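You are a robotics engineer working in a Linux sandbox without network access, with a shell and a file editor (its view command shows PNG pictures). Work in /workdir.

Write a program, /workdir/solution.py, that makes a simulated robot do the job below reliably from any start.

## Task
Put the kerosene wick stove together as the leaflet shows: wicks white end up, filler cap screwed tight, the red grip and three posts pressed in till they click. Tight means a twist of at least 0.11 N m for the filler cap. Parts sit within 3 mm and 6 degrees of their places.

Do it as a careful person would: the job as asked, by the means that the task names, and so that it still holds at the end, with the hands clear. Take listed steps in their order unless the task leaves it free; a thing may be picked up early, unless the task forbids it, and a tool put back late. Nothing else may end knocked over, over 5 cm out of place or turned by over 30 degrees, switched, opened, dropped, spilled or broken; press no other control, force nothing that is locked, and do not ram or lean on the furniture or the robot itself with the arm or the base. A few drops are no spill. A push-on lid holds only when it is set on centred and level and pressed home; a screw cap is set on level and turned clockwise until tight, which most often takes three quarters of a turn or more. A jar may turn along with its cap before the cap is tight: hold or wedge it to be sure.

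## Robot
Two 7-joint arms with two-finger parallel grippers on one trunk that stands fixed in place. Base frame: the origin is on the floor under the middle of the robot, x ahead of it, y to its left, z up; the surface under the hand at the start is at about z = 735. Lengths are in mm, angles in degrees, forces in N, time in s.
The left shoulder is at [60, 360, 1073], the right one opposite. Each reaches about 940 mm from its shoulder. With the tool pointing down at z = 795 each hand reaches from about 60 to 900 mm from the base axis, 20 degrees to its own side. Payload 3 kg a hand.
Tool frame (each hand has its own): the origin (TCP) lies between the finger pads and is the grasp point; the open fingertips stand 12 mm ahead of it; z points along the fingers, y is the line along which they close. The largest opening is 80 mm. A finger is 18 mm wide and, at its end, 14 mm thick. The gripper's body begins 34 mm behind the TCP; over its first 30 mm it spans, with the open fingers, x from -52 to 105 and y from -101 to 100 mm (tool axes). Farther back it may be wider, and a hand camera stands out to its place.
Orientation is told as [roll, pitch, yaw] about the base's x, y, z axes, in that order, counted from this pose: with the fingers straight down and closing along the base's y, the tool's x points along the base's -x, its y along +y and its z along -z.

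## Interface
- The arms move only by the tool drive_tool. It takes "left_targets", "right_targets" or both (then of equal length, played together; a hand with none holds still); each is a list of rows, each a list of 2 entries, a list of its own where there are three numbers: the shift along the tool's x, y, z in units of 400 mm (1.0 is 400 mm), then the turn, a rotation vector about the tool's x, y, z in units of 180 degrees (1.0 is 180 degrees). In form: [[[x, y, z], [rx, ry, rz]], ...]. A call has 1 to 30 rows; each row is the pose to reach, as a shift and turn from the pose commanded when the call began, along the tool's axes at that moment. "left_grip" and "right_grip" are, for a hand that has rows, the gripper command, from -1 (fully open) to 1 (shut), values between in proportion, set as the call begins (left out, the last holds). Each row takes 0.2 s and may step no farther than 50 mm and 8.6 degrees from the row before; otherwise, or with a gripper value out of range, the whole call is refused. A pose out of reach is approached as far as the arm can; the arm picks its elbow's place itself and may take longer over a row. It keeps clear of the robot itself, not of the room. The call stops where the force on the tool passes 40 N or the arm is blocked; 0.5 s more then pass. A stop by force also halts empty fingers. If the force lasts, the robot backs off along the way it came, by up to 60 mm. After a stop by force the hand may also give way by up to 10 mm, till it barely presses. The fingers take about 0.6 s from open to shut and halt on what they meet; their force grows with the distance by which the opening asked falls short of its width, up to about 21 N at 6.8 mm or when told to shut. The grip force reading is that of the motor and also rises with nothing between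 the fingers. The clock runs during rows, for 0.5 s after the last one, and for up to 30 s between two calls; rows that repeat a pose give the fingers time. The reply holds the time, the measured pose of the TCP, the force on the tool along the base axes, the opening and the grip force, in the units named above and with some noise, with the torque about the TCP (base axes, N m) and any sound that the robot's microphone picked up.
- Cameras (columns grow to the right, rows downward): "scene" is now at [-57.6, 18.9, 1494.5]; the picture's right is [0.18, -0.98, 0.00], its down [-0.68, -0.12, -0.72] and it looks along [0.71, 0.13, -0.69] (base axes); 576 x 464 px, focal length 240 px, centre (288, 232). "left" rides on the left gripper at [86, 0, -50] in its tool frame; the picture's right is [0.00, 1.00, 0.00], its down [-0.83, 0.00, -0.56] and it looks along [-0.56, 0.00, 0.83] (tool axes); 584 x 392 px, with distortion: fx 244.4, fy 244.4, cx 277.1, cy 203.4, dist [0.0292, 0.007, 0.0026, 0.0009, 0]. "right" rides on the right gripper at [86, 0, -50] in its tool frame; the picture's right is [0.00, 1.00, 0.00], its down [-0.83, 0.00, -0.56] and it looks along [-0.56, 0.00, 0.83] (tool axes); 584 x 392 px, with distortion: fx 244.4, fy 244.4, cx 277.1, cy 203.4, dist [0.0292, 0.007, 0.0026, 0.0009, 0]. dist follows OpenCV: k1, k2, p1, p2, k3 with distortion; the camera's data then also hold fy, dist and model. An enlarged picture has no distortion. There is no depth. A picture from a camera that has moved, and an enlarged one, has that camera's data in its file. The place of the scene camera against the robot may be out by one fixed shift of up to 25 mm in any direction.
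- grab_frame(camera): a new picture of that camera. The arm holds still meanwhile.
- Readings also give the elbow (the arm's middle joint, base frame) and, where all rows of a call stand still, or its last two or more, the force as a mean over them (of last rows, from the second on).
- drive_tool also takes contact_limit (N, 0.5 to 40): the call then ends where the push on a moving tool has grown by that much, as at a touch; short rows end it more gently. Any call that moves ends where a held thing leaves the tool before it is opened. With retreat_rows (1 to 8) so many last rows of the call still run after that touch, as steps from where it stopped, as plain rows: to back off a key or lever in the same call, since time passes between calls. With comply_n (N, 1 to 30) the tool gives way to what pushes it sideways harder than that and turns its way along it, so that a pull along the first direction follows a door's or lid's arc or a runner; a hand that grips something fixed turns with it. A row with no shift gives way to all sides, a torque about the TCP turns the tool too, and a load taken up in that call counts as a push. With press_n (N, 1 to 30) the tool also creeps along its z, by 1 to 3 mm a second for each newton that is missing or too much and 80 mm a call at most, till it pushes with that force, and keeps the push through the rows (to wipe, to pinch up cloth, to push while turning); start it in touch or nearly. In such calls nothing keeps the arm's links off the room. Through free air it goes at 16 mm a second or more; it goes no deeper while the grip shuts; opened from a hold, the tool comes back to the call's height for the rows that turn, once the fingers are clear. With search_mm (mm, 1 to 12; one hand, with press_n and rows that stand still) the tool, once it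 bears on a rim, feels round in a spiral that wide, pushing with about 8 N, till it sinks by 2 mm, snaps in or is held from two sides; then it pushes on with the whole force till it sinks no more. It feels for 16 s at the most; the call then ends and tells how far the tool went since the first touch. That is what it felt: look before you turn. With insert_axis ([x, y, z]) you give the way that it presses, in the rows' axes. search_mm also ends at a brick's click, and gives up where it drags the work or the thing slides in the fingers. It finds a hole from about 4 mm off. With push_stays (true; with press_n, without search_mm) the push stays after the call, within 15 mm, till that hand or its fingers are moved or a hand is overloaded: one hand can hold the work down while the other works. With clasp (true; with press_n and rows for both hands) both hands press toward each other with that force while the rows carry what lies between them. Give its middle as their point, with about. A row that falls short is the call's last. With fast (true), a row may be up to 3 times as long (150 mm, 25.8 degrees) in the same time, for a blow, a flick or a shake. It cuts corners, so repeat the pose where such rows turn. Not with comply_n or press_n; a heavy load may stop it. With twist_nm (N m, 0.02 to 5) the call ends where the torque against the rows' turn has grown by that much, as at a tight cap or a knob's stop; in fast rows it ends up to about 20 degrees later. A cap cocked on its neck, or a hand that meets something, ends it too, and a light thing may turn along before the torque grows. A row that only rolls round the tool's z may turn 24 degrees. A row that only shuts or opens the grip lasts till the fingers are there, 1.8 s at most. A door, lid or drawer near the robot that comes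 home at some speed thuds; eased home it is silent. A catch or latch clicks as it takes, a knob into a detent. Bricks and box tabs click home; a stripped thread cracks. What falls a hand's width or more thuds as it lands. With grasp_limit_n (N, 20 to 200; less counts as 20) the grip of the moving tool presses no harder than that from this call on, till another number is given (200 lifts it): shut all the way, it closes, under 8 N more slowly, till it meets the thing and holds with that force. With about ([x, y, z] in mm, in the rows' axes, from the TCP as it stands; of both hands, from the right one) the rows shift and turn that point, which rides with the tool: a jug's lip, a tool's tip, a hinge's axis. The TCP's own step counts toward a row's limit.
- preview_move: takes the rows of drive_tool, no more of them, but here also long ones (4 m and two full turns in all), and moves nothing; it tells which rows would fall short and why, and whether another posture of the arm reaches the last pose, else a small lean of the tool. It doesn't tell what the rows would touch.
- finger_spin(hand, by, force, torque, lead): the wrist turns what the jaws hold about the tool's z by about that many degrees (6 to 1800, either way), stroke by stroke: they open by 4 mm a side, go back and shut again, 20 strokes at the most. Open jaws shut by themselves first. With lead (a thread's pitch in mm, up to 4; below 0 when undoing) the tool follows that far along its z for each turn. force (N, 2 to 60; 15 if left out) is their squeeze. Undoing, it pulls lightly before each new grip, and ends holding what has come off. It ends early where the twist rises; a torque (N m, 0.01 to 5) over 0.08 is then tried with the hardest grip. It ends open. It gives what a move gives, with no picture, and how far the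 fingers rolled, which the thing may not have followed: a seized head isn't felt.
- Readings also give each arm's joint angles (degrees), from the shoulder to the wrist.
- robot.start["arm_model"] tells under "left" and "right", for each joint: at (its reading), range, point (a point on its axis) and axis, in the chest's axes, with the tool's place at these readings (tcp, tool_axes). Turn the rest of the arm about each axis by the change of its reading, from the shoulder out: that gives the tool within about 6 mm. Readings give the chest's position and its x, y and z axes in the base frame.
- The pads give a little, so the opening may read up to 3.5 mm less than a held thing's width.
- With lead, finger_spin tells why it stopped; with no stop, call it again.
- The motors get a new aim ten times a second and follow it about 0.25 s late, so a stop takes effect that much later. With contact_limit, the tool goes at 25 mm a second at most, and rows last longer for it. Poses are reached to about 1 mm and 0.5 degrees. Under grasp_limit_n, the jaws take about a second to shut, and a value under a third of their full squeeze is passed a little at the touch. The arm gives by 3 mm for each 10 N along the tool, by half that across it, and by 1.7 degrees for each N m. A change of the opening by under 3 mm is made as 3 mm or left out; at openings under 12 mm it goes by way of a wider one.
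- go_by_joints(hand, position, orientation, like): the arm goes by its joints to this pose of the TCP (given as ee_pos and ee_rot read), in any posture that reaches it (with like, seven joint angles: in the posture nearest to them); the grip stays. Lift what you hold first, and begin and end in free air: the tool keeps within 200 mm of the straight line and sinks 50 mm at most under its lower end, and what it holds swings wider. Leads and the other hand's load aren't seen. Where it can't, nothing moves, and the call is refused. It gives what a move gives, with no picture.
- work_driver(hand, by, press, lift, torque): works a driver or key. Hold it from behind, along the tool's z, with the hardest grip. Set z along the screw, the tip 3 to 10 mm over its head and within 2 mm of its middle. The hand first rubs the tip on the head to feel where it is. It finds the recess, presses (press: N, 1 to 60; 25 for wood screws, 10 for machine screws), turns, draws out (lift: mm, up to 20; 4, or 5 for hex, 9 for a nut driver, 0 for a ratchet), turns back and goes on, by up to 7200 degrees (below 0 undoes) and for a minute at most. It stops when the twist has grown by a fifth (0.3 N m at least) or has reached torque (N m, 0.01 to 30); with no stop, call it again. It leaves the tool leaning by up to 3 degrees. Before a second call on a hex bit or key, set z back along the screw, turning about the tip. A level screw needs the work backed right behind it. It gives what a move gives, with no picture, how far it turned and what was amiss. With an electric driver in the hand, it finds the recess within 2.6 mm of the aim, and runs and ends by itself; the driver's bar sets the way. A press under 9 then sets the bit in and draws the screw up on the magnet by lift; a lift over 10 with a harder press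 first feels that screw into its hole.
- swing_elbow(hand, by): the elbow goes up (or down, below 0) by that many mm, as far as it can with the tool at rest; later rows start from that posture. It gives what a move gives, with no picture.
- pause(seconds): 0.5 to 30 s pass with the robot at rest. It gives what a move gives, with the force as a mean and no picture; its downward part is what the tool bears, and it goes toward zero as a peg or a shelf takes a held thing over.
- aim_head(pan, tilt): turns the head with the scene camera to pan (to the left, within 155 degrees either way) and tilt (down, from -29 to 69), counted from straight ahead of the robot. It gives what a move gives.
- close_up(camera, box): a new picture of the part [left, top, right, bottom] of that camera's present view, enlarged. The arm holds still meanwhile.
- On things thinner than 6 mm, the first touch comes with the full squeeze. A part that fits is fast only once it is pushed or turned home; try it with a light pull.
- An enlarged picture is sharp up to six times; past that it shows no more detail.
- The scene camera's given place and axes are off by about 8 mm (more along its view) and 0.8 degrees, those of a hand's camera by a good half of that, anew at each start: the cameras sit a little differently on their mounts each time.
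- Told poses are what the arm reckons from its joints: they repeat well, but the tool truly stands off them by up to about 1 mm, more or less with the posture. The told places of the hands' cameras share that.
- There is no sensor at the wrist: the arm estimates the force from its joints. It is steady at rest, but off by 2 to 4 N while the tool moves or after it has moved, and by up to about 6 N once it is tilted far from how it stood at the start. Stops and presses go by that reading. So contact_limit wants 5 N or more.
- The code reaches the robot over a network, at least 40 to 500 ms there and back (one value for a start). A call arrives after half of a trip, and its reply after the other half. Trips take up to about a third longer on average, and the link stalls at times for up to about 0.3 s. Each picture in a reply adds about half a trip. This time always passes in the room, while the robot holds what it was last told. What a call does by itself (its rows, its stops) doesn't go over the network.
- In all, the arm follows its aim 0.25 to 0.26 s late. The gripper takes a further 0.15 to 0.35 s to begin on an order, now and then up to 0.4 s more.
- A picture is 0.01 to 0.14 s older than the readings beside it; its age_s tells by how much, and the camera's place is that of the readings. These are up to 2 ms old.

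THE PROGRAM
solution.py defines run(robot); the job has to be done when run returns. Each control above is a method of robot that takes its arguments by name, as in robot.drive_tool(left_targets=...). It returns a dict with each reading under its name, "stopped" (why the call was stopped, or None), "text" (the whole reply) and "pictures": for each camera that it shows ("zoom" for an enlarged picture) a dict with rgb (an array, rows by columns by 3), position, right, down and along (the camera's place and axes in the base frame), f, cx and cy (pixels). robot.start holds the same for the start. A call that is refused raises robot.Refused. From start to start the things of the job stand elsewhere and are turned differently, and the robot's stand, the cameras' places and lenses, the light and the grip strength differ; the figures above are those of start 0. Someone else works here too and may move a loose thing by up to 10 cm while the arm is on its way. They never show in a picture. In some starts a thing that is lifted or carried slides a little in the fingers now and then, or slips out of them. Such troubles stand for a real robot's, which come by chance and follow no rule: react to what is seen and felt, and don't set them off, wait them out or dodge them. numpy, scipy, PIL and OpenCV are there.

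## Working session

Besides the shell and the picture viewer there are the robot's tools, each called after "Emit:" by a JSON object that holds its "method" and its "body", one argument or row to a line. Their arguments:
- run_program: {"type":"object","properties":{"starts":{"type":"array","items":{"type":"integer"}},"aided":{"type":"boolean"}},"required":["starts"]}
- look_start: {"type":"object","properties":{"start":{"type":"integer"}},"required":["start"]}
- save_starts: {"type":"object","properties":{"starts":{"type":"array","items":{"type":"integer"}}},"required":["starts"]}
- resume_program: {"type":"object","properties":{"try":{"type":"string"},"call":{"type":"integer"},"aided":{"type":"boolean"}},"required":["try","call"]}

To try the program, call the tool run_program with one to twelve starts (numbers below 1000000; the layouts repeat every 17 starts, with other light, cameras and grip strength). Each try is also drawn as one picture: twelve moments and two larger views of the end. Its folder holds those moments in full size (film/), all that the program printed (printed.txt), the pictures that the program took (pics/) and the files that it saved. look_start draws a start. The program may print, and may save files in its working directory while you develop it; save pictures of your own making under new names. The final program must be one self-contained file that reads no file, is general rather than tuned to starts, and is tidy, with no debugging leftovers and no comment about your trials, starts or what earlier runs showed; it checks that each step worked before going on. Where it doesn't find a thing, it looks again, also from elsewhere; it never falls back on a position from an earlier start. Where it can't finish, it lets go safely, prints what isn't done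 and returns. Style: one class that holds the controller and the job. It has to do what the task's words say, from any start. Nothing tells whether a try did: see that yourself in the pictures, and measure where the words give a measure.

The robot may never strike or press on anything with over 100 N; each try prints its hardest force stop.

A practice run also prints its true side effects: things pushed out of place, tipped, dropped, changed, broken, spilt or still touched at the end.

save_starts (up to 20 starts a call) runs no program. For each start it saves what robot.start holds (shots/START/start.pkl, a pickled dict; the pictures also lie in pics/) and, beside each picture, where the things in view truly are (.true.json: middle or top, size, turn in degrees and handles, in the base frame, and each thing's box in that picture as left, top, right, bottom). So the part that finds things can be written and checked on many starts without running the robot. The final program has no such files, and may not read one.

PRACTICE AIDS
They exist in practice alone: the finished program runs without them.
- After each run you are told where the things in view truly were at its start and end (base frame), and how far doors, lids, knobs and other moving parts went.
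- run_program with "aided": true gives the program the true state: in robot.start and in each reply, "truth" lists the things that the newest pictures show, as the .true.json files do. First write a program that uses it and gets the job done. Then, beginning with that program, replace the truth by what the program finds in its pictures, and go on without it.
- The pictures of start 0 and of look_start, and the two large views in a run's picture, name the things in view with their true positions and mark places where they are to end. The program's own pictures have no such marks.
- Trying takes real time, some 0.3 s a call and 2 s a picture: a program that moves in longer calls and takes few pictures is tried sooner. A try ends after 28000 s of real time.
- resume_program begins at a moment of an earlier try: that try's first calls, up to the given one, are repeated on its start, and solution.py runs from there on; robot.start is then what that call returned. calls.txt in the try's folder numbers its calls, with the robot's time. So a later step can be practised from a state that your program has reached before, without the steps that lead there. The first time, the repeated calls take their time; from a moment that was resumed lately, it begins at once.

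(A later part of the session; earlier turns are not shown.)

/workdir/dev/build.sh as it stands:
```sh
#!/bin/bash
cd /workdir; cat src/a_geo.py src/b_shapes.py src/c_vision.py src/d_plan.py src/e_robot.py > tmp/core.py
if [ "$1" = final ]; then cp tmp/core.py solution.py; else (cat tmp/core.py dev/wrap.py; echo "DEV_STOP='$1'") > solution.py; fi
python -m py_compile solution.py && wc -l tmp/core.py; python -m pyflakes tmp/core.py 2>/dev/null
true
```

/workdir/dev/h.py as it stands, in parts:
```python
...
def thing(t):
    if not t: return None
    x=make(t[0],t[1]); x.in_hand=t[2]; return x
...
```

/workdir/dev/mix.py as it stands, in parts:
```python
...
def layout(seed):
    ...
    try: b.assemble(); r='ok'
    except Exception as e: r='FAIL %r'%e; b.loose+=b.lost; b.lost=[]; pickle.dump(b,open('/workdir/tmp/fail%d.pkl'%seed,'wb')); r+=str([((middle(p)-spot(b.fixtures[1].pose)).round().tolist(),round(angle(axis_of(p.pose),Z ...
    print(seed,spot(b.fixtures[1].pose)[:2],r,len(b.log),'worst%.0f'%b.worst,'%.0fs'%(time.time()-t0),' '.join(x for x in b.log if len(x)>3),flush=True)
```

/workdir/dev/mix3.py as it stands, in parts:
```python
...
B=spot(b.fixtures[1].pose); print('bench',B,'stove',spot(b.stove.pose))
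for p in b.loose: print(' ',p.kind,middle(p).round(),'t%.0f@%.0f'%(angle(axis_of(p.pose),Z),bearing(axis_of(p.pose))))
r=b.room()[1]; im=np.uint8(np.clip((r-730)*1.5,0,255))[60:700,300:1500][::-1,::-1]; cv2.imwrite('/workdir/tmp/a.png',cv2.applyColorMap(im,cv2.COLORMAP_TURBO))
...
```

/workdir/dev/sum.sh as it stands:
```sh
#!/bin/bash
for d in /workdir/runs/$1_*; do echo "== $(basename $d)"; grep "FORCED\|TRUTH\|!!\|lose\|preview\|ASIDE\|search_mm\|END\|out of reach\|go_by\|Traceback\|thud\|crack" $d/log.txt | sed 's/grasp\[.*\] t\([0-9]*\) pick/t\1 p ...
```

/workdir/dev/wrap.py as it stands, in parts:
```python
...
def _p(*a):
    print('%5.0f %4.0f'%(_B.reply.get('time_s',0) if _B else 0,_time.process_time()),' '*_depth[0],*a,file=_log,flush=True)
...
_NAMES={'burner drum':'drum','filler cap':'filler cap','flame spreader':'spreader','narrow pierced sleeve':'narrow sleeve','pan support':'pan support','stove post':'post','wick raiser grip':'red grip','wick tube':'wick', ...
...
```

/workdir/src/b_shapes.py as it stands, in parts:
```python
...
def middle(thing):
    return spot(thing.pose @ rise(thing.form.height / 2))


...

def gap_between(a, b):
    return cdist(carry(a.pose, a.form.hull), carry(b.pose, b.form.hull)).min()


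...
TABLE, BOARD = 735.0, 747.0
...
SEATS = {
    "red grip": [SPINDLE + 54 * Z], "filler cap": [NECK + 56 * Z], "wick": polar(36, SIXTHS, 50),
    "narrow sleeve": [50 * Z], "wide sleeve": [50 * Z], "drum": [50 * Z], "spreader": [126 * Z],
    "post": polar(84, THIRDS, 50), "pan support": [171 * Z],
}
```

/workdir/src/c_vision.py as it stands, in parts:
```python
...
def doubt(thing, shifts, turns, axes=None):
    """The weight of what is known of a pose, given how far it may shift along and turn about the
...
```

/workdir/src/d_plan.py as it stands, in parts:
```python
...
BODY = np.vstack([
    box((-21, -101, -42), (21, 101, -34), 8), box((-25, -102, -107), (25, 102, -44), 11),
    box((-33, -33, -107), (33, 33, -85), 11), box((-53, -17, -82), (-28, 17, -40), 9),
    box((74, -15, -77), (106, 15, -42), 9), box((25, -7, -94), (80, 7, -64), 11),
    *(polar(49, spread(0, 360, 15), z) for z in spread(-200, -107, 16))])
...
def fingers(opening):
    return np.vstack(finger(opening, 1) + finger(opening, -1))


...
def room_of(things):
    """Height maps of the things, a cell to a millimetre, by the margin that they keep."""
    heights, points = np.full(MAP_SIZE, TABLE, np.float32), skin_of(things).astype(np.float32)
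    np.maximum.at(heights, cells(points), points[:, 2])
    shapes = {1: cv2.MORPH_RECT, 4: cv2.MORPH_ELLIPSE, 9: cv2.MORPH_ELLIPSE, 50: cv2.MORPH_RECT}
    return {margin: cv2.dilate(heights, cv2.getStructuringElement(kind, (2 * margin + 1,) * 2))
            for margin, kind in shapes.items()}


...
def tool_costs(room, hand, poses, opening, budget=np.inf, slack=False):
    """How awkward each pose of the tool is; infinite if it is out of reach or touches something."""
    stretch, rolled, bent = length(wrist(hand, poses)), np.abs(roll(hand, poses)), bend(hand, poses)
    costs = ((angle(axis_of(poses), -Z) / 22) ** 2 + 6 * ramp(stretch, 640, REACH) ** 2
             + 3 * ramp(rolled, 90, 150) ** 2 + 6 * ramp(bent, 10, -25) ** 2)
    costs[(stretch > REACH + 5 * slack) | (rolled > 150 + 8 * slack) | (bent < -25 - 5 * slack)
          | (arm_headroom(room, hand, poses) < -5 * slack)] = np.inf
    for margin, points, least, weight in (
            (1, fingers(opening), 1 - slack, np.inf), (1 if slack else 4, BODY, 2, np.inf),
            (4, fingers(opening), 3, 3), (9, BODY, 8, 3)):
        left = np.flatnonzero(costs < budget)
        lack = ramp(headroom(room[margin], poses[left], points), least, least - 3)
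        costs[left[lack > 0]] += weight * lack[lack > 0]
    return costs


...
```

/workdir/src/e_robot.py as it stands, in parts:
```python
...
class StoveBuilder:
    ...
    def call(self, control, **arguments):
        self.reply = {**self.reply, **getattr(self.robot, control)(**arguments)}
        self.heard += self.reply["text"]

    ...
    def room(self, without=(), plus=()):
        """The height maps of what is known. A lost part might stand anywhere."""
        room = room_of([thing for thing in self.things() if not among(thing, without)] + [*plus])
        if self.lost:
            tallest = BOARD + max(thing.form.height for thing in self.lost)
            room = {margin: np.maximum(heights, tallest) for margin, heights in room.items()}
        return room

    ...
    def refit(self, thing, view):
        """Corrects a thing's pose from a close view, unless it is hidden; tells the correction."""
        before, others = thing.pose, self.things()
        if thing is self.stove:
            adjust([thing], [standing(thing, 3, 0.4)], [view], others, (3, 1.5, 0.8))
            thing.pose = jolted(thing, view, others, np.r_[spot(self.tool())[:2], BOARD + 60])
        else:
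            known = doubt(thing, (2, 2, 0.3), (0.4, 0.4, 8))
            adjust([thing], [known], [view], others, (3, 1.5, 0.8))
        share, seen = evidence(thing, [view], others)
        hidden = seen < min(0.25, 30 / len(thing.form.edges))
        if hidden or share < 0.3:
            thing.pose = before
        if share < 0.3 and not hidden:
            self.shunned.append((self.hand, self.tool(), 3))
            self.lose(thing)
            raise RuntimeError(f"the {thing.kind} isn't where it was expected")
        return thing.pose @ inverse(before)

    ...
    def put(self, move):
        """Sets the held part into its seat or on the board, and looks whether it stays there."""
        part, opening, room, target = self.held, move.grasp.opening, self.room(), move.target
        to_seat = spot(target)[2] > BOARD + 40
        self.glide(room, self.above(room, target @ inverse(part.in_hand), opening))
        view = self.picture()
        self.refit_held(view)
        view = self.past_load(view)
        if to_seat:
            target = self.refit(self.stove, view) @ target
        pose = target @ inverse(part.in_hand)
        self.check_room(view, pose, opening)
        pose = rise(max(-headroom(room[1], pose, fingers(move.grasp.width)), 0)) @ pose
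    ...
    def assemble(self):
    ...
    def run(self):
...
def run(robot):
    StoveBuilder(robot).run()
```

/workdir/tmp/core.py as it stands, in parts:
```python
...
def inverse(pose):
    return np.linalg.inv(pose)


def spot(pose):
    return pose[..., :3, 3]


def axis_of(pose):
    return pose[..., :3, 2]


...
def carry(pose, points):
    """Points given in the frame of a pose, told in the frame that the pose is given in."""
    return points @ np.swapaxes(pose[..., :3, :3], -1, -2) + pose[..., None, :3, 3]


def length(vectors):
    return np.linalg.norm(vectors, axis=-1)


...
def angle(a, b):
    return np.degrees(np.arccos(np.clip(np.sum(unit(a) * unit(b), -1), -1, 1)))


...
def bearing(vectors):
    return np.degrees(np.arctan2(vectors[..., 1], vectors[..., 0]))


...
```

```bash
cd /workdir; dev/sum.sh 028 170 14; cat tmp/mix0.txt tmp/mix1.txt | cut -c1-200
```

```text
== 028_start104
 172 92 checked #86 left filler cap cost2.5 t0 pick[628 137 763|t0@62 r28 s532] put[615 215 763|t0@-30 r30 s496] ASIDE
 220 126 checked #108 left drum cost6.8 t25 pick[730 -142 843|t25@-74 r3 s690] put[803 165 843|t25@-30 r28 s609] ASIDE
 896 173 {'press_n': 8, 'search_mm': 4} [771.4 75.8 920.1] F[1.6 1.3 8.4] op13.2 the left tool went since the first touch: [-0.2, -0.3, -1.7]
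 896 173 !! put ("the post doesn't go down")
 896 177 checked #377 left post cost1.1 t10 pick- put[650 260 854|t10@-120 r-69 s525] ASIDE
 988 181 END [] real 1848 mem 336
== 028_start108
 933 167 {'press_n': 8, 'search_mm': 4} [772.8 111. 921.1] F[1.8 2. 6.5] op12.9 the left tool went since the first touch: [-0.2, -0.6, -1.0]
 933 167 !! put ("the post doesn't go down")
 933 174 checked #397 left post cost0.9 t10 pick- put[650 285 855|t10@30 r84 s481] ASIDE
 1032 178 END [] real 1894 mem 336
== 028_start109
 154 86 checked #76 left filler cap cost2.3 t0 pick[665 219 763|t0@163 r1 s543] put[665 330 763|t0@-50 r-2 s528] ASIDE
 393 103 lose wick [753.4 196.8 797.0|t0@-89]
 393 103 !! refit ("the wick isn't where it was expected")
 561 130 checked #218 left drum cost8.0 t25 pick[781 -43 851|t25@-73 r-4 s683] put[836 254 851|t25@-50 r-2 s639] ASIDE
 931 155 END [] real 1737 mem 336
== 028_start110
 148 129 checked #86 left filler cap cost2.2 t0 pick[727 180 763|t0@116 r26 s611] put[720 360 763|t0@-20 r25 s581] ASIDE
 171 142 checked #98 left red grip cost10.4 t0 pick[699 130 765|t0@179 r-67 s599] put[715 420 765|t0@-110 r-70 s579] ASIDE
 504 171 checked #230 right wick cost7.4 t10 pick[728 -274 779|t10@3 r-50 s561] put[700 45 779|t10@30 r-47 s643] ASIDE
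 566 175 lose narrow sleeve [857.9 328.9 865.0|t0@176]
 566 175 !! travel ('the narrow sleeve slipped out of the fingers')
 822 221 checked #380 right post cost6.1 t5 pick[777 -170 856|t5@4 r-56 s636] put[755 -70 856|t5@10 r-58 s648] ASIDE
 907 225 {'press_n': 8, 'search_mm': 4} [874.7 142.6 934.2] F[0.6 2.6 8.2] op13.0 the left tool went since the first touch: [0.3, -0.4, -0.1]
 907 225 !! put ("the post doesn't go down")
 907 238 checked #422 left post cost7.0 t30 pick- put[750 324 867|t30@-100 r-60 s625] ASIDE
 1006 242 END [] real 1895 mem 368
== 028_start113
 155 87 checked #77 left filler cap cost2.4 t0 pick[627 180 763|t0@130 r22 s518] put[620 245 763|t0@-30 r27 s495] ASIDE
 202 90 lose filler cap [619.6 244.5 746.9|t0@170]
 202 90 !! approach ('the filler cap has moved')
 864 138 END [] real 1674 mem 426
== 028_start114
 212 145 checked #101 right red grip cost24.9 t60 pick[552 105 755|t30@-7 r-103 s555] put[613 -228 765|t60@110 r-112 s562] ASIDE
 678 191 !! put ('there is no room for the hand')
 680 191 !! put ('there is no room for the hand')
 680 198 checked #272 right wide sleeve cost6.7 t21 pick- put[741 -205 825|t21@-60 r56 s596] ASIDE
 922 215 END [] real 1804 mem 425
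100 [797. 190.] ok 20 worst35 151s fiL~ reL_35 reL_31 drL~ reL23
101 [847.  90.] ok 21 worst17 67s spL~ fiL~ wiR~ wiL16 wiR17 poR~ poR~
102 [747. 140.] ok 19 worst27 53s reR~27 wiR~ drR~
103 [747. 140.] ok 18 worst6 50s fiL~ wiL~
104 [797. 190.] ok 17 worst22 35s spL~ wiR22
105 [797. 140.] ok 17 worst12 35s reL~
106 [847. 190.] ok 22 worst31 541s fiL~ reL~ poR~ poR~ drL~27 wiR~ wiR31
107 [797. 140.] ok 18 worst21 32s fiL~ wiL18 wiR~ wiR21
108 [797. 190.] ok 18 worst23 38s fiL~ reL23 wiR~17 wiR19
109 [797.  90.] ok 20 worst28 114s fiL~ reL~ wiR16 drL~28 wiR~
110 [847. 140.] ok 24 worst17 164s fiL~ reL~ wiL~ wiL15 wiR~ poR~ wiR~17 wiR15 poR~ poR~
111 [747. 140.] ok 20 worst23 64s wiL~ fiL~ reR~23 drL~
112 [747.  90.] ok 19 worst20 85s fiL~ wiL20 poR~ drL~
113 [747.  90.] ok 21 worst32 305s reL~ wiR17 wiL_32 spL~ naL~ wiL_28 wiR23
114 [797. 140.] ok 18 worst15 34s fiL~ reL~ wiL15
115 [797. 140.] FAIL LookupError('NO WAY red grip')[([-185.0, -80.0, -0.0], 90, -16)] 1 worst3 324s fiL~
```

```bash
cd /workdir && for s in 104 108 110; do echo == $s; grep -B9 -A14 "the post doesn't go down" runs/028_start$s/log.txt | sed 's/  */ /g' | cut -c1-200 | grep -v "stopped in row"; done; cat tmp/mix1.txt; ps aux | grep mix.py | head -3
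```

```text
== 104
 865 172 checked #366 left post cost0.8 grasp[ 0. 0. 108.8] t10 pick[775 75 906|t10@-15 r52 s648] put[771 76 906|t10@-19 r48 s644] 
 867 173 refit #368 post [775.0 75.1 797.2|t0@-14] d[-0.1 -0. 0. ] a0.0 ev0.55/0.40
 871 173 lower gap -0.4 err[-0.2 -0.9] F[-0.6 -0.7 0. ]
 874 173 refit_held #373 post d[-0.3 -0.1 -0.9] a0.1 rot[-0. 0. 0.] ev0.19/0.43 op13.2
 874 173 refit #373 tank [687.4 79.9 747.0|t0@141] d[0.1 0.4 0. ] a0.0 ev0.61/0.17
 878 173 lower gap 18.8 err[ 0.4 -0.4] F[-0.9 0.9 -0.5]
 896 173 call #376 drive_tool {'press_n': 8, 'search_mm': 4} [771.4 75.8 920.1] F[1.6 1.3 8.4] op13.2 the left tool went since the first touch: [-0.2, -0.3, -1.7]
 896 173 !! put RuntimeError("the post doesn't go down")
 896 177 checked #377 left post cost1.1 grasp[ -0.1 0.2 107.5] t10 pick- put[650 260 854|t10@-120 r-69 s525] ASIDE
 910 177 refit_held #382 post d[ 2.6 0.2 -0.6] a1.4 rot[-0.2 1.4 0. ] ev0.40/0.43 op13.2
 913 177 lower gap -0.3 err[ 0.7 -0.7] F[0.3 0.3 0.2]
 916 177 refit #387 post [651.3 260.8 747.0|t0@148] d[ 1.1 0.9 -0. ] a0.2 ev0.50/0.64
 916 177 checked #388 left post cost0.9 grasp[ 0. 0. 108.8] t10 pick[651 261 856|t10@27 r-95 s484] put[771 76 906|t10@11 r-100 s649] 
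 920 178 refit #390 post [651.7 261.5 746.9|t0@142] d[ 0.4 0.8 -0. ] a0.1 ev0.51/0.64
 923 178 lower gap -0.6 err[-0.5 0.4] F[-0.4 -0.3 -0.2]
 931 178 refit_held #395 post d[-0.2 0.2 -0.4] a0.3 rot[-0.3 -0. -0. ] ev0.58/0.38 op13.2
 931 178 refit #395 tank [689.3 80.1 747.0|t0@139] d[ 1.9 0.2 -0. ] a0.3 ev0.54/0.20
 935 178 lower gap 3.3 err[-0.5 0.2] F[-0.4 -0.2 5.1]
 938 178 refit #399 tank [689.1 80.2 747.0|t0@138] d[-0.2 0.1 -0. ] a0.1 ev0.50/0.27
 938 178 refit #399 post [771.6 75.6 797.0|t0@129] d[-1.5 -0.1 0. ] a0.2 ev0.61/0.53
 938 179 checked #400 left cost0.8 grasp[ 0. 0. 108.8] t10 pick- put[773 76 906|t10@8 r-104 s650] 
 940 179 refit #402 tank [689.1 80.1 747.0|t0@137] d[ 0. -0.1 0. ] a0.0 ev0.53/0.25
== 108
 903 167 checked #386 left post cost3.7 grasp[ 0. 0. 108.8] t10 pick[775 109 906|t10@-14 r50 s636] put[773 112 906|t10@-11 r54 s633] 
 905 167 refit #388 post [776.0 109.6 797.1|t0@-52] d[1.2 0.3 0.1] a0.0 ev0.60/0.40
 909 167 lower gap -0.2 err[ 0.2 -0.1] F[ 0.7 0.3 -0.1]
 912 167 refit_held #393 post d[-0.7 -0.2 -0. ] a0.3 rot[ 0.1 -0.3 -0. ] ev0.20/0.44 op13.3
 912 167 refit #393 tank [689.4 106.2 747.0|t0@80] d[ 0.2 -0.4 -0. ] a0.0 ev0.61/0.16
 916 167 lower gap 18.1 err[-0.3 0.2] F[-0.5 -0.3 0. ]
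 933 167 call #396 drive_tool {'press_n': 8, 'search_mm': 4} [772.8 111. 921.1] F[1.8 2. 6.5] op12.9 the left tool went since the first touch: [-0.2, -0.6, -1.0]
 933 167 !! put RuntimeError("the post doesn't go down")
 933 174 checked #397 left post cost0.9 grasp[ 0.2 0.1 108.4] t10 pick- put[650 285 855|t10@30 r84 s481] ASIDE
 948 174 refit_held #402 post d[ 2.1 0.4 -0.7] a1.1 rot[-0.2 1.1 0. ] ev0.49/0.43 op12.9
 952 174 lower gap 0.7 err[0.4 0. ] F[-0.5 0.1 -0.7]
 954 175 refit #407 post [649.1 284.8 747.0|t0@68] d[-0.9 -0.1 0. ] a0.1 ev0.55/0.64
 954 175 checked #408 left post cost0.7 grasp[ 0. 0. 108.8] t10 pick[649 285 856|t10@38 r-87 s483] put[773 112 906|t10@20 r-94 s641] 
 964 175 refit #412 post [647.2 283.9 747.1|t0@-88] d[-1.9 -1.2 0. ] a0.2 ev0.54/0.64
 968 175 lower gap -0.1 err[ 0.1 -0.3] F[0.4 1.1 0.9]
 975 175 refit_held #417 post d[ 0.6 -0.1 -0.2] a0.4 rot[0. 0.4 0. ] ev0.60/0.39 op12.9
 975 175 refit #417 tank [688.8 105.8 747.0|t0@81] d[-0.6 -0.4 0. ] a0.4 ev0.57/0.20
 979 175 lower gap 3.0 err[ 0.5 -0.6] F[-1.8 -1.4 4.6]
 982 176 refit #422 tank [688.6 106.0 747.0|t0@83] d[-0.2 0.2 0. ] a0.0 ev0.53/0.28
 982 176 refit #422 post [770.8 109.8 797.0|t0@-108] d[-1.6 -2.2 0.1] a0.1 ev0.60/0.56
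 982 176 checked #423 left cost2.2 grasp[ 0. 0. 119.8] t0 pick- put[772 112 917|t0@-97 r-93 s668] 
== 110
 876 224 checked #410 left post cost6.5 grasp[ 0. 0. 119.8] t30 pick[878 142 917|t30@-11 r50 s668] put[874 143 917|t30@-13 r47 s663] 
 879 225 refit #412 post [878.8 141.3 797.3|t0@-16] d[ 1.5 -0.4 0.1] a0.1 ev0.59/0.36
 883 225 lower gap 0.2 err[ 0.6 -0.3] F[-0.1 1.3 0.8]
 886 225 refit_held #418 post d[ 0.2 0.1 -0.1] a0.2 rot[-0.1 0.1 0.1] ev0.20/0.50 op13.0
 886 225 refit #418 tank [790.2 144.6 747.0|t0@-113] d[ 0.3 -0.4 -0. ] a0.0 ev0.62/0.12
 890 225 lower gap 18.8 err[0.7 0.7] F[1.2 1.4 0. ]
 907 225 call #421 drive_tool {'press_n': 8, 'search_mm': 4} [874.7 142.6 934.2] F[0.6 2.6 8.2] op13.0 the left tool went since the first touch: [0.3, -0.4, -0.1]
 907 225 !! put RuntimeError("the post doesn't go down")
 907 238 checked #422 left post cost7.0 grasp[ 0.7 0.1 120. ] t30 pick- put[750 324 867|t30@-100 r-60 s625] ASIDE
 929 238 refit_held #427 post d[ 3.6 0.6 -2.2] a2.0 rot[-0.3 2. 0.1] ev0.63/0.51 op13.0
 932 238 lower gap 1.0 err[0.5 0.1] F[-1.7 -1.3 2.5]
 935 238 refit #432 post [749.8 325.4 747.1|t0@-92] d[-0.2 0.3 0.1] a0.1 ev0.40/0.64
 935 239 checked #433 left post cost6.1 grasp[ 0. 0. 112.8] t30 pick[750 325 860|t30@58 r-66 s562] put[874 142 910|t30@7 r-110 s670] 
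 940 239 refit #435 post [750.6 327.4 747.1|t0@-131] d[ 0.7 2. -0. ] a0.1 ev0.55/0.64
 943 239 lower gap -0.3 err[-0. 0.3] F[ 0.5 -0.2 0.2]
 950 239 refit_held #440 post d[-0.1 -0. -0.2] a0.0 rot[-0. 0. -0.] ev0.59/0.29 op13.2
 950 239 refit #440 tank [790.0 144.9 747.0|t0@-113] d[-0.1 0.3 0. ] a0.3 ev0.58/0.11
 954 239 lower gap 3.1 err[-0.2 -0.7] F[-0.4 1. 4.9]
 958 240 refit #446 tank [790.2 144.7 747.0|t0@-111] d[ 0.1 -0.1 -0. ] a0.2 ev0.60/0.12
 958 240 refit #446 post [873.4 142.2 797.0|t0@173] d[-0.9 -0.9 0. ] a0.1 ev0.67/0.58
 958 240 checked #447 left cost6.1 grasp[ 0. 0. 112.8] t20 pick- put[874 143 910|t20@-1 r-120 s691] 
 960 240 refit #449 tank [789.8 145.0 747.0|t0@-111] d[-0.4 0.2 0. ] a0.4 ev0.52/0.20
agent     9808  0.0  0.0   4320  2664 ?        S    15:49   0:00 grep mix.py
```

```bash
cd /workdir && for s in 104 108 110; do echo == $s; grep -B19 "the post doesn't go down" runs/028_start$s/log.txt | sed 's/  */ /g' | cut -c1-200 | grep -v "stopped in row" | head -10; done; echo; for r in 024 025 027 028; do echo $r re-picks from a seat: $(cat runs/${r}_*/log.txt | grep -E "checked .* post cost.* pick\[[0-9 -]* 9[01][0-9]\|" | wc -l); done; grep -h "refit #[0-9]* post \[[0-9. -]* 79[5-9]" runs/02[45]_*/log.txt | sed 's/.*post//' | tr '\n' ';' | cut -c1-2500
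```

```text
== 104
 838 170 accept post [-42. 72.7 50. ] off[-0.5 1.3 0.1]
 838 171 refit #350 tank [688.6 80.5 747.0|t0@140] d[-0. 0.3 -0. ] a0.1 ev0.51/0.37
 838 171 checked #351 left post cost3.0 grasp[ 0. 0. 108.8] t20 pick[677 -176 856|t20@-40 r46 s666] put[772 77 906|t20@-10 r58 s615] 
 844 171 refit #354 post [677.9 -177.3 747.1|t0@-51] d[ 0.9 -1.8 0.1] a0.1 ev0.60/0.44
 848 172 lower gap -0.4 err[-0. 0.4] F[-1. -2.6 -0.5]
 856 172 refit_held #359 post d[ 0.4 -0.4 -0.2] a0.2 rot[ 0. 0.2 -0. ] ev0.36/0.50 op13.2
 856 172 refit #359 tank [687.7 79.9 747.0|t0@141] d[-0.9 -0.6 -0. ] a0.0 ev0.62/0.14
 859 172 lower gap 3.4 err[ 0. -0.5] F[-0.7 -0.9 5.1]
 865 172 refit #365 tank [687.4 79.5 747.0|t0@141] d[-0.4 -0.4 0. ] a0.0 ev0.67/0.16
 865 172 refit #365 post [775.1 75.1 797.2|t0@-5] d[ 4. -0.6 0.2] a0.2 ev0.55/0.38
== 108
 888 165 refit #373 tank [689.6 106.6 747.0|t0@78] d[ 0. -0.1 0. ] a0.0 ev0.62/0.14
 888 165 refit #373 post [776.5 110.3 797.1|t0@-23] d[ 3.2 -1.7 0.2] a0.1 ev0.58/0.38
 888 165 checked #374 left post cost1.9 grasp[ 0. 0. 119.8] t15 pick[777 110 917|t15@-23 r41 s621] put[773 112 917|t15@-22 r42 s617] 
 890 165 refit #376 post [776.0 109.4 797.2|t0@-45] d[-0.5 -1. 0. ] a0.1 ev0.60/0.42
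 894 165 lower gap 0.4 err[-0.7 0.4] F[0.9 0.2 0.1]
 897 165 refit_held #381 post d[ 0.4 -0.1 -0.3] a0.2 rot[ 0. 0.2 -0. ] ev0.26/0.44 op12.9
 897 166 refit #381 tank [689.3 106.8 747.0|t0@79] d[-0.3 0.2 0. ] a0.0 ev0.57/0.16
 900 166 lower gap 1.1 err[ 0.2 -0.1] F[0.7 0.9 0.8]
 903 166 refit #385 tank [689.1 106.6 747.0|t0@79] d[-0.2 -0.2 0. ] a0.0 ev0.62/0.16
 903 166 refit #385 post [774.9 109.3 797.1|t0@-55] d[ 2. -2.7 0.1] a0.1 ev0.54/0.40
== 110
 837 222 lower gap 1.8 err[-0.1 -0.2] F[0.8 0. 1.7]
 839 222 refit #391 post [755.3 -70.6 747.0|t0@-132] d[ 0.2 -0.7 -0. ] a0.1 ev0.53/0.64
 846 223 checked #393 left post cost5.2 grasp[ 0. 0. 112.8] t25 pick[755 -71 860|t25@-32 r44 s653] put[873 143 910|t25@-13 r47 s675] 
 854 223 refit #397 post [756.1 -72.3 747.0|t0@-94] d[ 0.9 -1.8 0.1] a0.1 ev0.50/0.64
 858 223 lower gap -0.1 err[-0. 0.2] F[-0.2 0.9 -0.4]
 865 223 refit_held #403 post d[-0.2 -0.5 -0.3] a0.1 rot[ 0.1 -0. -0.1] ev0.53/0.50 op13.2
 865 223 refit #403 tank [790.1 145.7 747.0|t0@-113] d[ 0.8 0.8 -0. ] a0.0 ev0.76/0.08
 872 223 lower gap 3.4 err[ 0.5 -0.4] F[-0.7 0.2 5.2]
 876 224 refit #409 tank [789.9 144.9 747.0|t0@-113] d[-0.2 -0.8 -0. ] a0.0 ev0.61/0.14
 876 224 refit #409 post [877.4 141.6 797.2|t0@-21] d[ 3.7 -1. 0.2] a0.1 ev0.57/0.36

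024 re-picks from a seat: 0
025 re-picks from a seat: 0
027 re-picks from a seat: 13
028 re-picks from a seat: 9
 [657.4 33.8 797.0|t1@64] d[0.3 0.6 0. ] a1.3 ev0.56/0.62; [784.4 108.6 797.1|t2@-14] d[ 2.3 -0.2  0.1] a2.1 ev0.62/0.47; [657.9 179.5 797.0|t2@93] d[-1.2  1.4  0. ] a1.6 ev0.45/0.48; [679.5 69.6 797.1|t1@81] d[0.4 0.8 0. ] a1.0 ev0.61/0.62; [677.0 216.0 797.1|t1@-76] d[ 0.6 -0.7  0. ] a1.3 ev0.65/0.60; [802.6 144.7 797.2|t2@-10] d[ 2.2 -0.5  0.1] a2.2 ev0.57/0.47; [671.2 73.3 797.1|t1@53] d[0.8 0.5 0.1] a1.2 ev0.63/0.60; [797.5 144.9 797.1|t2@-16] d[ 2.  -1.1  0.1] a2.2 ev0.63/0.47; [672.4 220.3 797.2|t2@-53] d[ 0.4 -1.6  0.1] a2.0 ev0.65/0.57; [699.3 79.6 797.0|t1@73] d[0.7 0.7 0.1] a1.0 ev0.57/0.60; [822.8 157.9 797.1|t2@-14] d[ 2.4 -0.8  0.1] a2.4 ev0.68/0.47; [693.7 226.9 797.1|t2@-56] d[-0.7 -1.6  0.1] a2.0 ev0.54/0.57; [674.5 75.5 797.1|t1@61] d[0.8 0.6 0.1] a1.3 ev0.58/0.60; [657.8 222.0 797.0|t1@-58] d[ 1.  -0.7  0. ] a1.4 ev0.64/0.60; [790.9 164.4 797.0|t1@-2] d[1.6 0.1 0. ] a1.5 ev0.61/0.48; [648.3 -2.3 797.1|t1@64] d[1.2 0.3 0. ] a1.5 ev0.67/0.60; [648.9 144.7 797.1|t1@92] d[-1.   0.9  0. ] a1.3 ev0.45/0.48; [775.1 70.4 797.1|t1@36] d[ 1.4 -0.2  0.1] a1.5 ev0.49/0.47; [697.2 64.6 797.1|t1@58] d[0.8 0.7 0.1] a1.2 ev0.59/0.60; [822.9 138.2 797.2|t2@-6] d[ 2.5 -0.4  0.1] a2.4 ev0.58/0.45; [696.2 211.5 797.1|t2@-50] d[ 0.6 -1.4  0.1] a2.4 ev0.54/0.55; [693.6 9.0 797.0|t1@53] d[0.4 0.8 0. ] a1.4 ev0.57/0.59; [698.5 155.1 797.0|t1@22] d[1.3 0.  0. ] a1.4 ev0.55/0.57; [823.1 78.6 797.0|t0@5] d[-1.  -0.1  0. ] a0.1 ev0.64/0.83; [646.1 27.3 797.0|t1@70] d[ 0.9  0.4 -0. ] a1.2 ev0.60/0.60; [771.3 104.0 797.1|t2@-15] d[ 2.2 -0.8  0.1] a2.2 ev0.55/0.48; [644.2 172.9 797.1|t2@92] d[-0.6  1.2  0. ] a1.6 ev0.45/0.48; [698.4 221.3 797.0|t1@-64] d[ 0.4 -0.8  0. ] a1.2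 ev0.62/0.62; [697.3 75.9 797.1|t1@-147] d[-1.1 -0.8  0. ] a1.4 ev0.48/0.53; [823.6 146.5 797.1|t3@-2] d[2.7 0.6 0. ] a2.6 ev0.58/0.45; [694.4 10.1 797.1|t1@68] d[0.9 0.6 0.1] a1.5 ev0.61/0.60; [702.5 156.4 797.0|t2@30] d[1.2 0.7 0. ] a1.7 ev0.60/0.59; [823.4 76.7 797.2|t2@-18] d[ 2.4 -0.4  0.1] a2.4 ev0.58/0.45; [667.3 78.4 797.1|t1@59] d[1.  0.5 0. ] a1.3 ev0.63/0.60; [664.0 224.8 797.0|t1@-65] d[ 0.5 -0.9  0. ] a1.2 ev0.66/0.59; [790.9 155.5 797.2|t2@-8] d[ 2.3 -0.7  0.1] a2.3 ev0.60/0.45;
```

```bash
cd /workdir && grep -n "doubt(thing, (2\|doubt(part" runs/025_start21/solution.py runs/026_start0/solution.py; diff <(sed -n '/^class StoveBuilder/,/^def run/p' runs/025_start21/solution.py) <(sed -n '/^class StoveBuilder/,/^def run/p' runs/027_start0/solution.py) | grep -c '^[<>]'; echo; for s in 114; do grep -B12 -A10 "no room for the hand" runs/028_start$s/log.txt | sed 's/  */ /g' | cut -c1-200 | grep -v "stopped in row"; done; grep -B6 -A6 "lose filler cap" runs/028_start113/log.txt | sed 's/  */ /g' | cut -c1-200;  grep -B7 -A6 "lose wick" runs/028_start109/log.txt | sed 's/  */ /g' | cut -c1-200
```

```text
runs/025_start21/solution.py:1273:            adjust([thing], [doubt(thing, (2, 2, 0.3), (2, 2, 8))], [view], others, (3, 1.5, 0.8))
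runs/025_start21/solution.py:1288:        known = doubt(part, (0.7, 0.5, 0.7), (0.7, 3, 0.7), tool)
runs/026_start0/solution.py:1273:            adjust([thing], [doubt(thing, (2, 2, 0.3), (2, 2, 8))], [view], others, (3, 1.5, 0.8))
runs/026_start0/solution.py:1288:        known = doubt(part, (0.7, 0.5, 0.7), (0.7, 3, 0.7), tool)
150

 641 188 lower gap -0.4 err[-0.1 -0.1] F[-1.3 -2.5 -0.4]
 648 188 refit_held #255 narrow sleeve d[-0.2 -0.2 0. ] a0.1 rot[ 0. -0.1 0. ] ev0.59/0.38 op51.2
 648 188 refit #255 tank [708.3 149.8 747.0|t0@174] d[ 0.1 -0.2 -0. ] a0.1 ev0.51/0.50
 652 188 lower gap 1.2 err[-0. 0.1] F[-3.6 0.2 1.8]
 654 189 refit #259 tank [708.0 149.8 747.0|t0@174] d[-0.3 -0. -0. ] a0.0 ev0.52/0.48
 654 189 refit #259 narrow sleeve [708.9 149.9 796.7|t0@77] d[ 1. 0.3 -0.3] a0.2 ev0.57/0.75
 654 189 accept narrow sleeve [ 0. 0. 50.] off[ 0.9 0.1 -0.3]
 662 190 checked #261 right wide sleeve cost4.8 grasp[ 0. 50.3 78. ] t20 pick[778 -284 819|t10@-71 r44 s629] put[703 100 875|t20@-6 r90 s654] 
 667 190 refit #263 wide sleeve [828.4 -263.0 744.1|t11@-91] d[ 0.3 -0.2 0.2] a0.4 ev0.73/0.54
 670 190 lower gap -0.0 err[-0. -0.2] F[-0.9 -0.9 2.4]
 678 190 refit_held #268 wide sleeve d[-0.3 -0.2 -0.2] a0.3 rot[ 0. -0.3 0. ] ev0.29/0.27 op3.1
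 678 190 refit #268 tank [708.1 151.1 747.0|t0@175] d[ 0.1 1.3 -0. ] a0.1 ev0.56/0.14
 678 191 !! put RuntimeError('there is no room for the hand')
 678 191 checked #269 right wide sleeve cost4.2 grasp[-0.1 50.5 78. ] t20 pick- put[704 101 875|t20@-5 r91 s654] 
 680 191 refit_held #271 wide sleeve d[-0.2 -0.3 -0.3] a0.2 rot[ 0.1 -0.2 0. ] ev0.31/0.26 op3.1
 680 191 refit #271 tank [708.1 150.6 747.0|t0@175] d[ 0. -0.5 -0. ] a0.0 ev0.57/0.14
 680 191 !! put RuntimeError('there is no room for the hand')
 680 198 checked #272 right wide sleeve cost6.7 grasp[-0.1 50.7 77.9] t21 pick- put[741 -205 825|t21@-60 r56 s596] ASIDE
 692 198 refit_held #275 wide sleeve d[-0.7 -0. -0.2] a0.4 rot[-0. -0.4 -0. ] ev0.31/0.26 op3.1
 695 198 lower gap 2.3 err[0.3 0.1] F[-1.9 -2.1 5. ]
 698 199 refit #279 wide sleeve [784.9 -181.8 746.7|t0@93] d[-0.1 -1.5 -0.3] a0.4 ev0.47/0.54
 698 200 checked #280 right wide sleeve cost5.5 grasp[ 0. 50.3 82. ] t15 pick[779 -231 829|t15@-9 r-64 s598] put[704 100 879|t15@-5 r-88 s665] 
 706 200 refit #283 wide sleeve [785.4 -182.5 746.6|t0@-173] d[ 0.4 -1.1 -0.1] a0.5 ev0.63/0.78
 709 200 lower gap -0.8 err[-0.3 -0.3] F[0.1 0.7 2.7]
 716 200 refit_held #288 wide sleeve d[-0.5 -1.8 1.1] a1.0 rot[ 0.9 0.1 -0.2] ev0.61/0.43 op2.9
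 716 200 refit #288 tank [707.9 150.6 747.0|t0@176] d[-0.2 -0. -0. ] a0.1 ev0.56/0.25
 721 200 lower gap 1.1 err[-0.6 -0.6] F[1.2 0.7 2.5]
 172 88 checked #89 left cost2.3 grasp[ 0. 0. 15.2] t0 pick- put[722 141 811|t0@74 r-83 s612] 
 179 89 refit #92 tank [808.8 140.7 747.0|t0@-112] d[-0.6 -0.2 0. ] a0.0 ev0.66/0.62
 182 89 lower gap 0.5 err[-0.1 0.1] F[-0.8 -0.1 -0.2]
 191 89 refit #98 tank [701.8 109.4 747.0|t0@-112] d[-0.1 0.9 0. ] a0.4 ev0.67/0.60
 191 89 checked #99 left red grip cost1.4 grasp[ 0. 0. 17.6] t10 pick[583 195 765|t10@-45 r16 s446] put[746 34 819|t10@-52 r17 s643] 
 202 90 refit #102 red grip [583.9 195.0 746.9|t0@6] d[ 0.6 -0.4 -0.1] a0.0 ev0.63/0.78
 202 90 lose filler cap [619.6 244.5 746.9|t0@170]
 202 90 !! approach RuntimeError('the filler cap has moved')
 217 90 recognise #111 views3 near[619.6 244.5 762. ] lost['filler cap']
 217 92 restore filler cap [680.7 259.3 747.0|t0@142] mid[680.7 259.3 755.4] b0.43 
 217 92 checked #112 left red grip cost1.4 grasp[ 0. 0. 17.6] t10 pick[584 195 765|t10@-44 r17 s446] put[746 34 819|t10@-52 r17 s643] 
 231 92 refit #115 red grip [583.4 195.7 746.9|t0@14] d[-0.5 0.7 -0.1] a0.0 ev0.63/0.78
 234 92 lower gap -0.2 err[ 0.2 -0.2] F[-0.9 0. 0.4]
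 354 101 checked #147 left wick cost18.7 grasp[-10.5 0. 35. ] t50 pick[588 -88 751|t40@2 r-84 s554] put[756 207 832|t50@-99 r-54 s640] 
 371 101 refit #149 wick [622.2 -87.5 740.8|t90@-179] d[-0.9 0.1 -0. ] a0.5 ev0.51/0.76
 374 101 lower gap 0.0 err[-0.6 -0.4] F[-1. -2. 0.8]
 386 102 refit_held #155 wick d[-0.6 0.1 -0.5] a0.1 rot[-0. -0.1 0. ] ev0.50/0.36 op10.6
 386 102 refit #155 tank [740.7 162.8 747.0|t0@-96] d[-0.4 -0.4 0. ] a0.0 ev0.47/0.77
 389 102 lower gap 1.1 err[-0.1 0.3] F[-0.1 -1.8 5.7]
 393 103 refit #159 tank [740.6 163.1 747.0|t0@-89] d[-0.1 0.4 -0. ] a0.0 ev0.45/0.73
 393 103 lose wick [753.4 196.8 797.0|t0@-89]
 393 103 !! refit RuntimeError("the wick isn't where it was expected")
 406 104 recognise #168 views3 near[753.4 196.8 762. ] lost['wick']
 406 105 restore wick [751.3 199.0 797.4|t5@-43] mid[752.8 197.7 820.1] b0.37 
 406 105 accept wick [18. 31.2 50. ] off[-1.7 2.5 0.4]
 419 111 checked #170 right wick cost20.9 grasp[-10.5 0. 35. ] t50 pick[588 28 751|t40@-5 r84 s519] put[695 157 832|t50@1 r-91 s642] 
 436 111 refit #174 wick [623.7 24.7 740.8|t90@175] d[ 1. -0.4 -0. ] a0.1 ev0.61/0.64
```

```bash
cd /workdir && python - <<'E'
import sys; sys.path.insert(0,'dev'); from ed import *
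sub(E,'''            known = doubt(thing, (2, 2, 0.3), (0.4, 0.4, 8))
''','''            lean = 3 if on_stove(thing.pose) else 0.4
            known = doubt(thing, (2, 2, 0.3), (lean, lean, 8))
''')
sub(E,'''        to_seat = spot(target)[2] > BOARD + 40
''','''        to_seat = on_stove(target)
''')
sub(B,'''def gap_between(a, b):''','''def on_stove(pose):
    return spot(pose)[2] > BOARD + 40


def gap_between(a, b):''')
sub(D,'''    return {margin: cv2.dilate(heights, cv2.getStructuringElement(kind, (2 * margin + 1,) * 2))
            for margin, kind in shapes.items()}
''','''    room = {margin: cv2.dilate(heights, cv2.getStructuringElement(kind, (2 * margin + 1,) * 2))
            for margin, kind in shapes.items()}
    return {0: cv2.erode(room[1], None), **room}
''')
sub(D,'''            (1, fingers(opening), 1 - slack, np.inf), (1 if slack else 4, BODY, 2, np.inf),
''','''            (1 - slack, fingers(opening), 1 - slack, np.inf), (4 - 3 * slack, BODY, 2, np.inf),
''')
s=open(W).read()
s+='''
_TR={}
def _watch():
    b=_B; call=b.call
    def watching(control,**k):
        call(control,**k); T=b.reply.get('truth',[]); T=T.get('things',[]) if isinstance(T,dict) else T
        for x in T:
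            c=np.array(x.get('centre',[0,0,0]),float)
            if x.get('name') in _NAMES and b.stove and length((c-spot(b.stove.pose))[:2])<95 and not b.held:
                l=carry(inverse(b.stove.pose),c[None])[0]; n=_NAMES[x['name']]
                _TR[n,int(np.argmin(length((np.array(SEATS[n])-l)[:,:2])))]=(b.reply['time_s'],x.get('centre'),x.get('tilt'),{k:v for k,v in x.items() if k not in('name','centre','tilt','size','yaw','box','foot_top_z')})
    b.call=watching; b.run()
    for k,v in sorted(_TR.items()): _p('LAST',k,v)
'''
open(W,'w').write(s)
E
dev/build.sh '_watch()'; cat tmp/mix0.txt | tail -n +17 | cut -c1-200; cat tmp/mix1.txt; py-spy --version 2>/dev/null
```

```text
1691 tmp/core.py
116 [747. 140.] ok 19 worst28 181s fiL~ spL~ reL_28 reL21 wiR20
```

```bash
cd /workdir && pkill -f mix.py; export OMP_NUM_THREADS=1 OPENBLAS_NUM_THREADS=1
cat > dev/mix4.py <<'E'
from mix import *
seed=int(sys.argv[1]); b=layout(seed); t0=time.time(); co=b.carry_out; n=[0]
def c(m):
    print('%.0fs'%(time.time()-t0),m.part.kind,m.hand,middle(m.part).round(),'t%.0f@%.0f'%(angle(axis_of(m.part.pose),Z),bearing(axis_of(m.part.pose))),'->',spot(m.target).round(),'t%.0f@%.0f'%(angle(axis_of(m.target),Z),bearing(axis_of(m.target))),'cost %.0f'%m.cost,flush=True); co(m); n[0]+=1
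    if n[0]>int(sys.argv[2]): raise KeyboardInterrupt
b.carry_out=c; print(spot(b.fixtures[1].pose))
try: b.assemble()
except BaseException as e: print(repr(e))
del b.carry_out; b.loose+=b.lost; b.lost=[]; pickle.dump(b,open('/workdir/tmp/fail%d.pkl'%seed,'wb'))
E
(nohup python dev/mix4.py 51 16 > tmp/m51.txt 2>&1 &); echo started
```

```text
started
```

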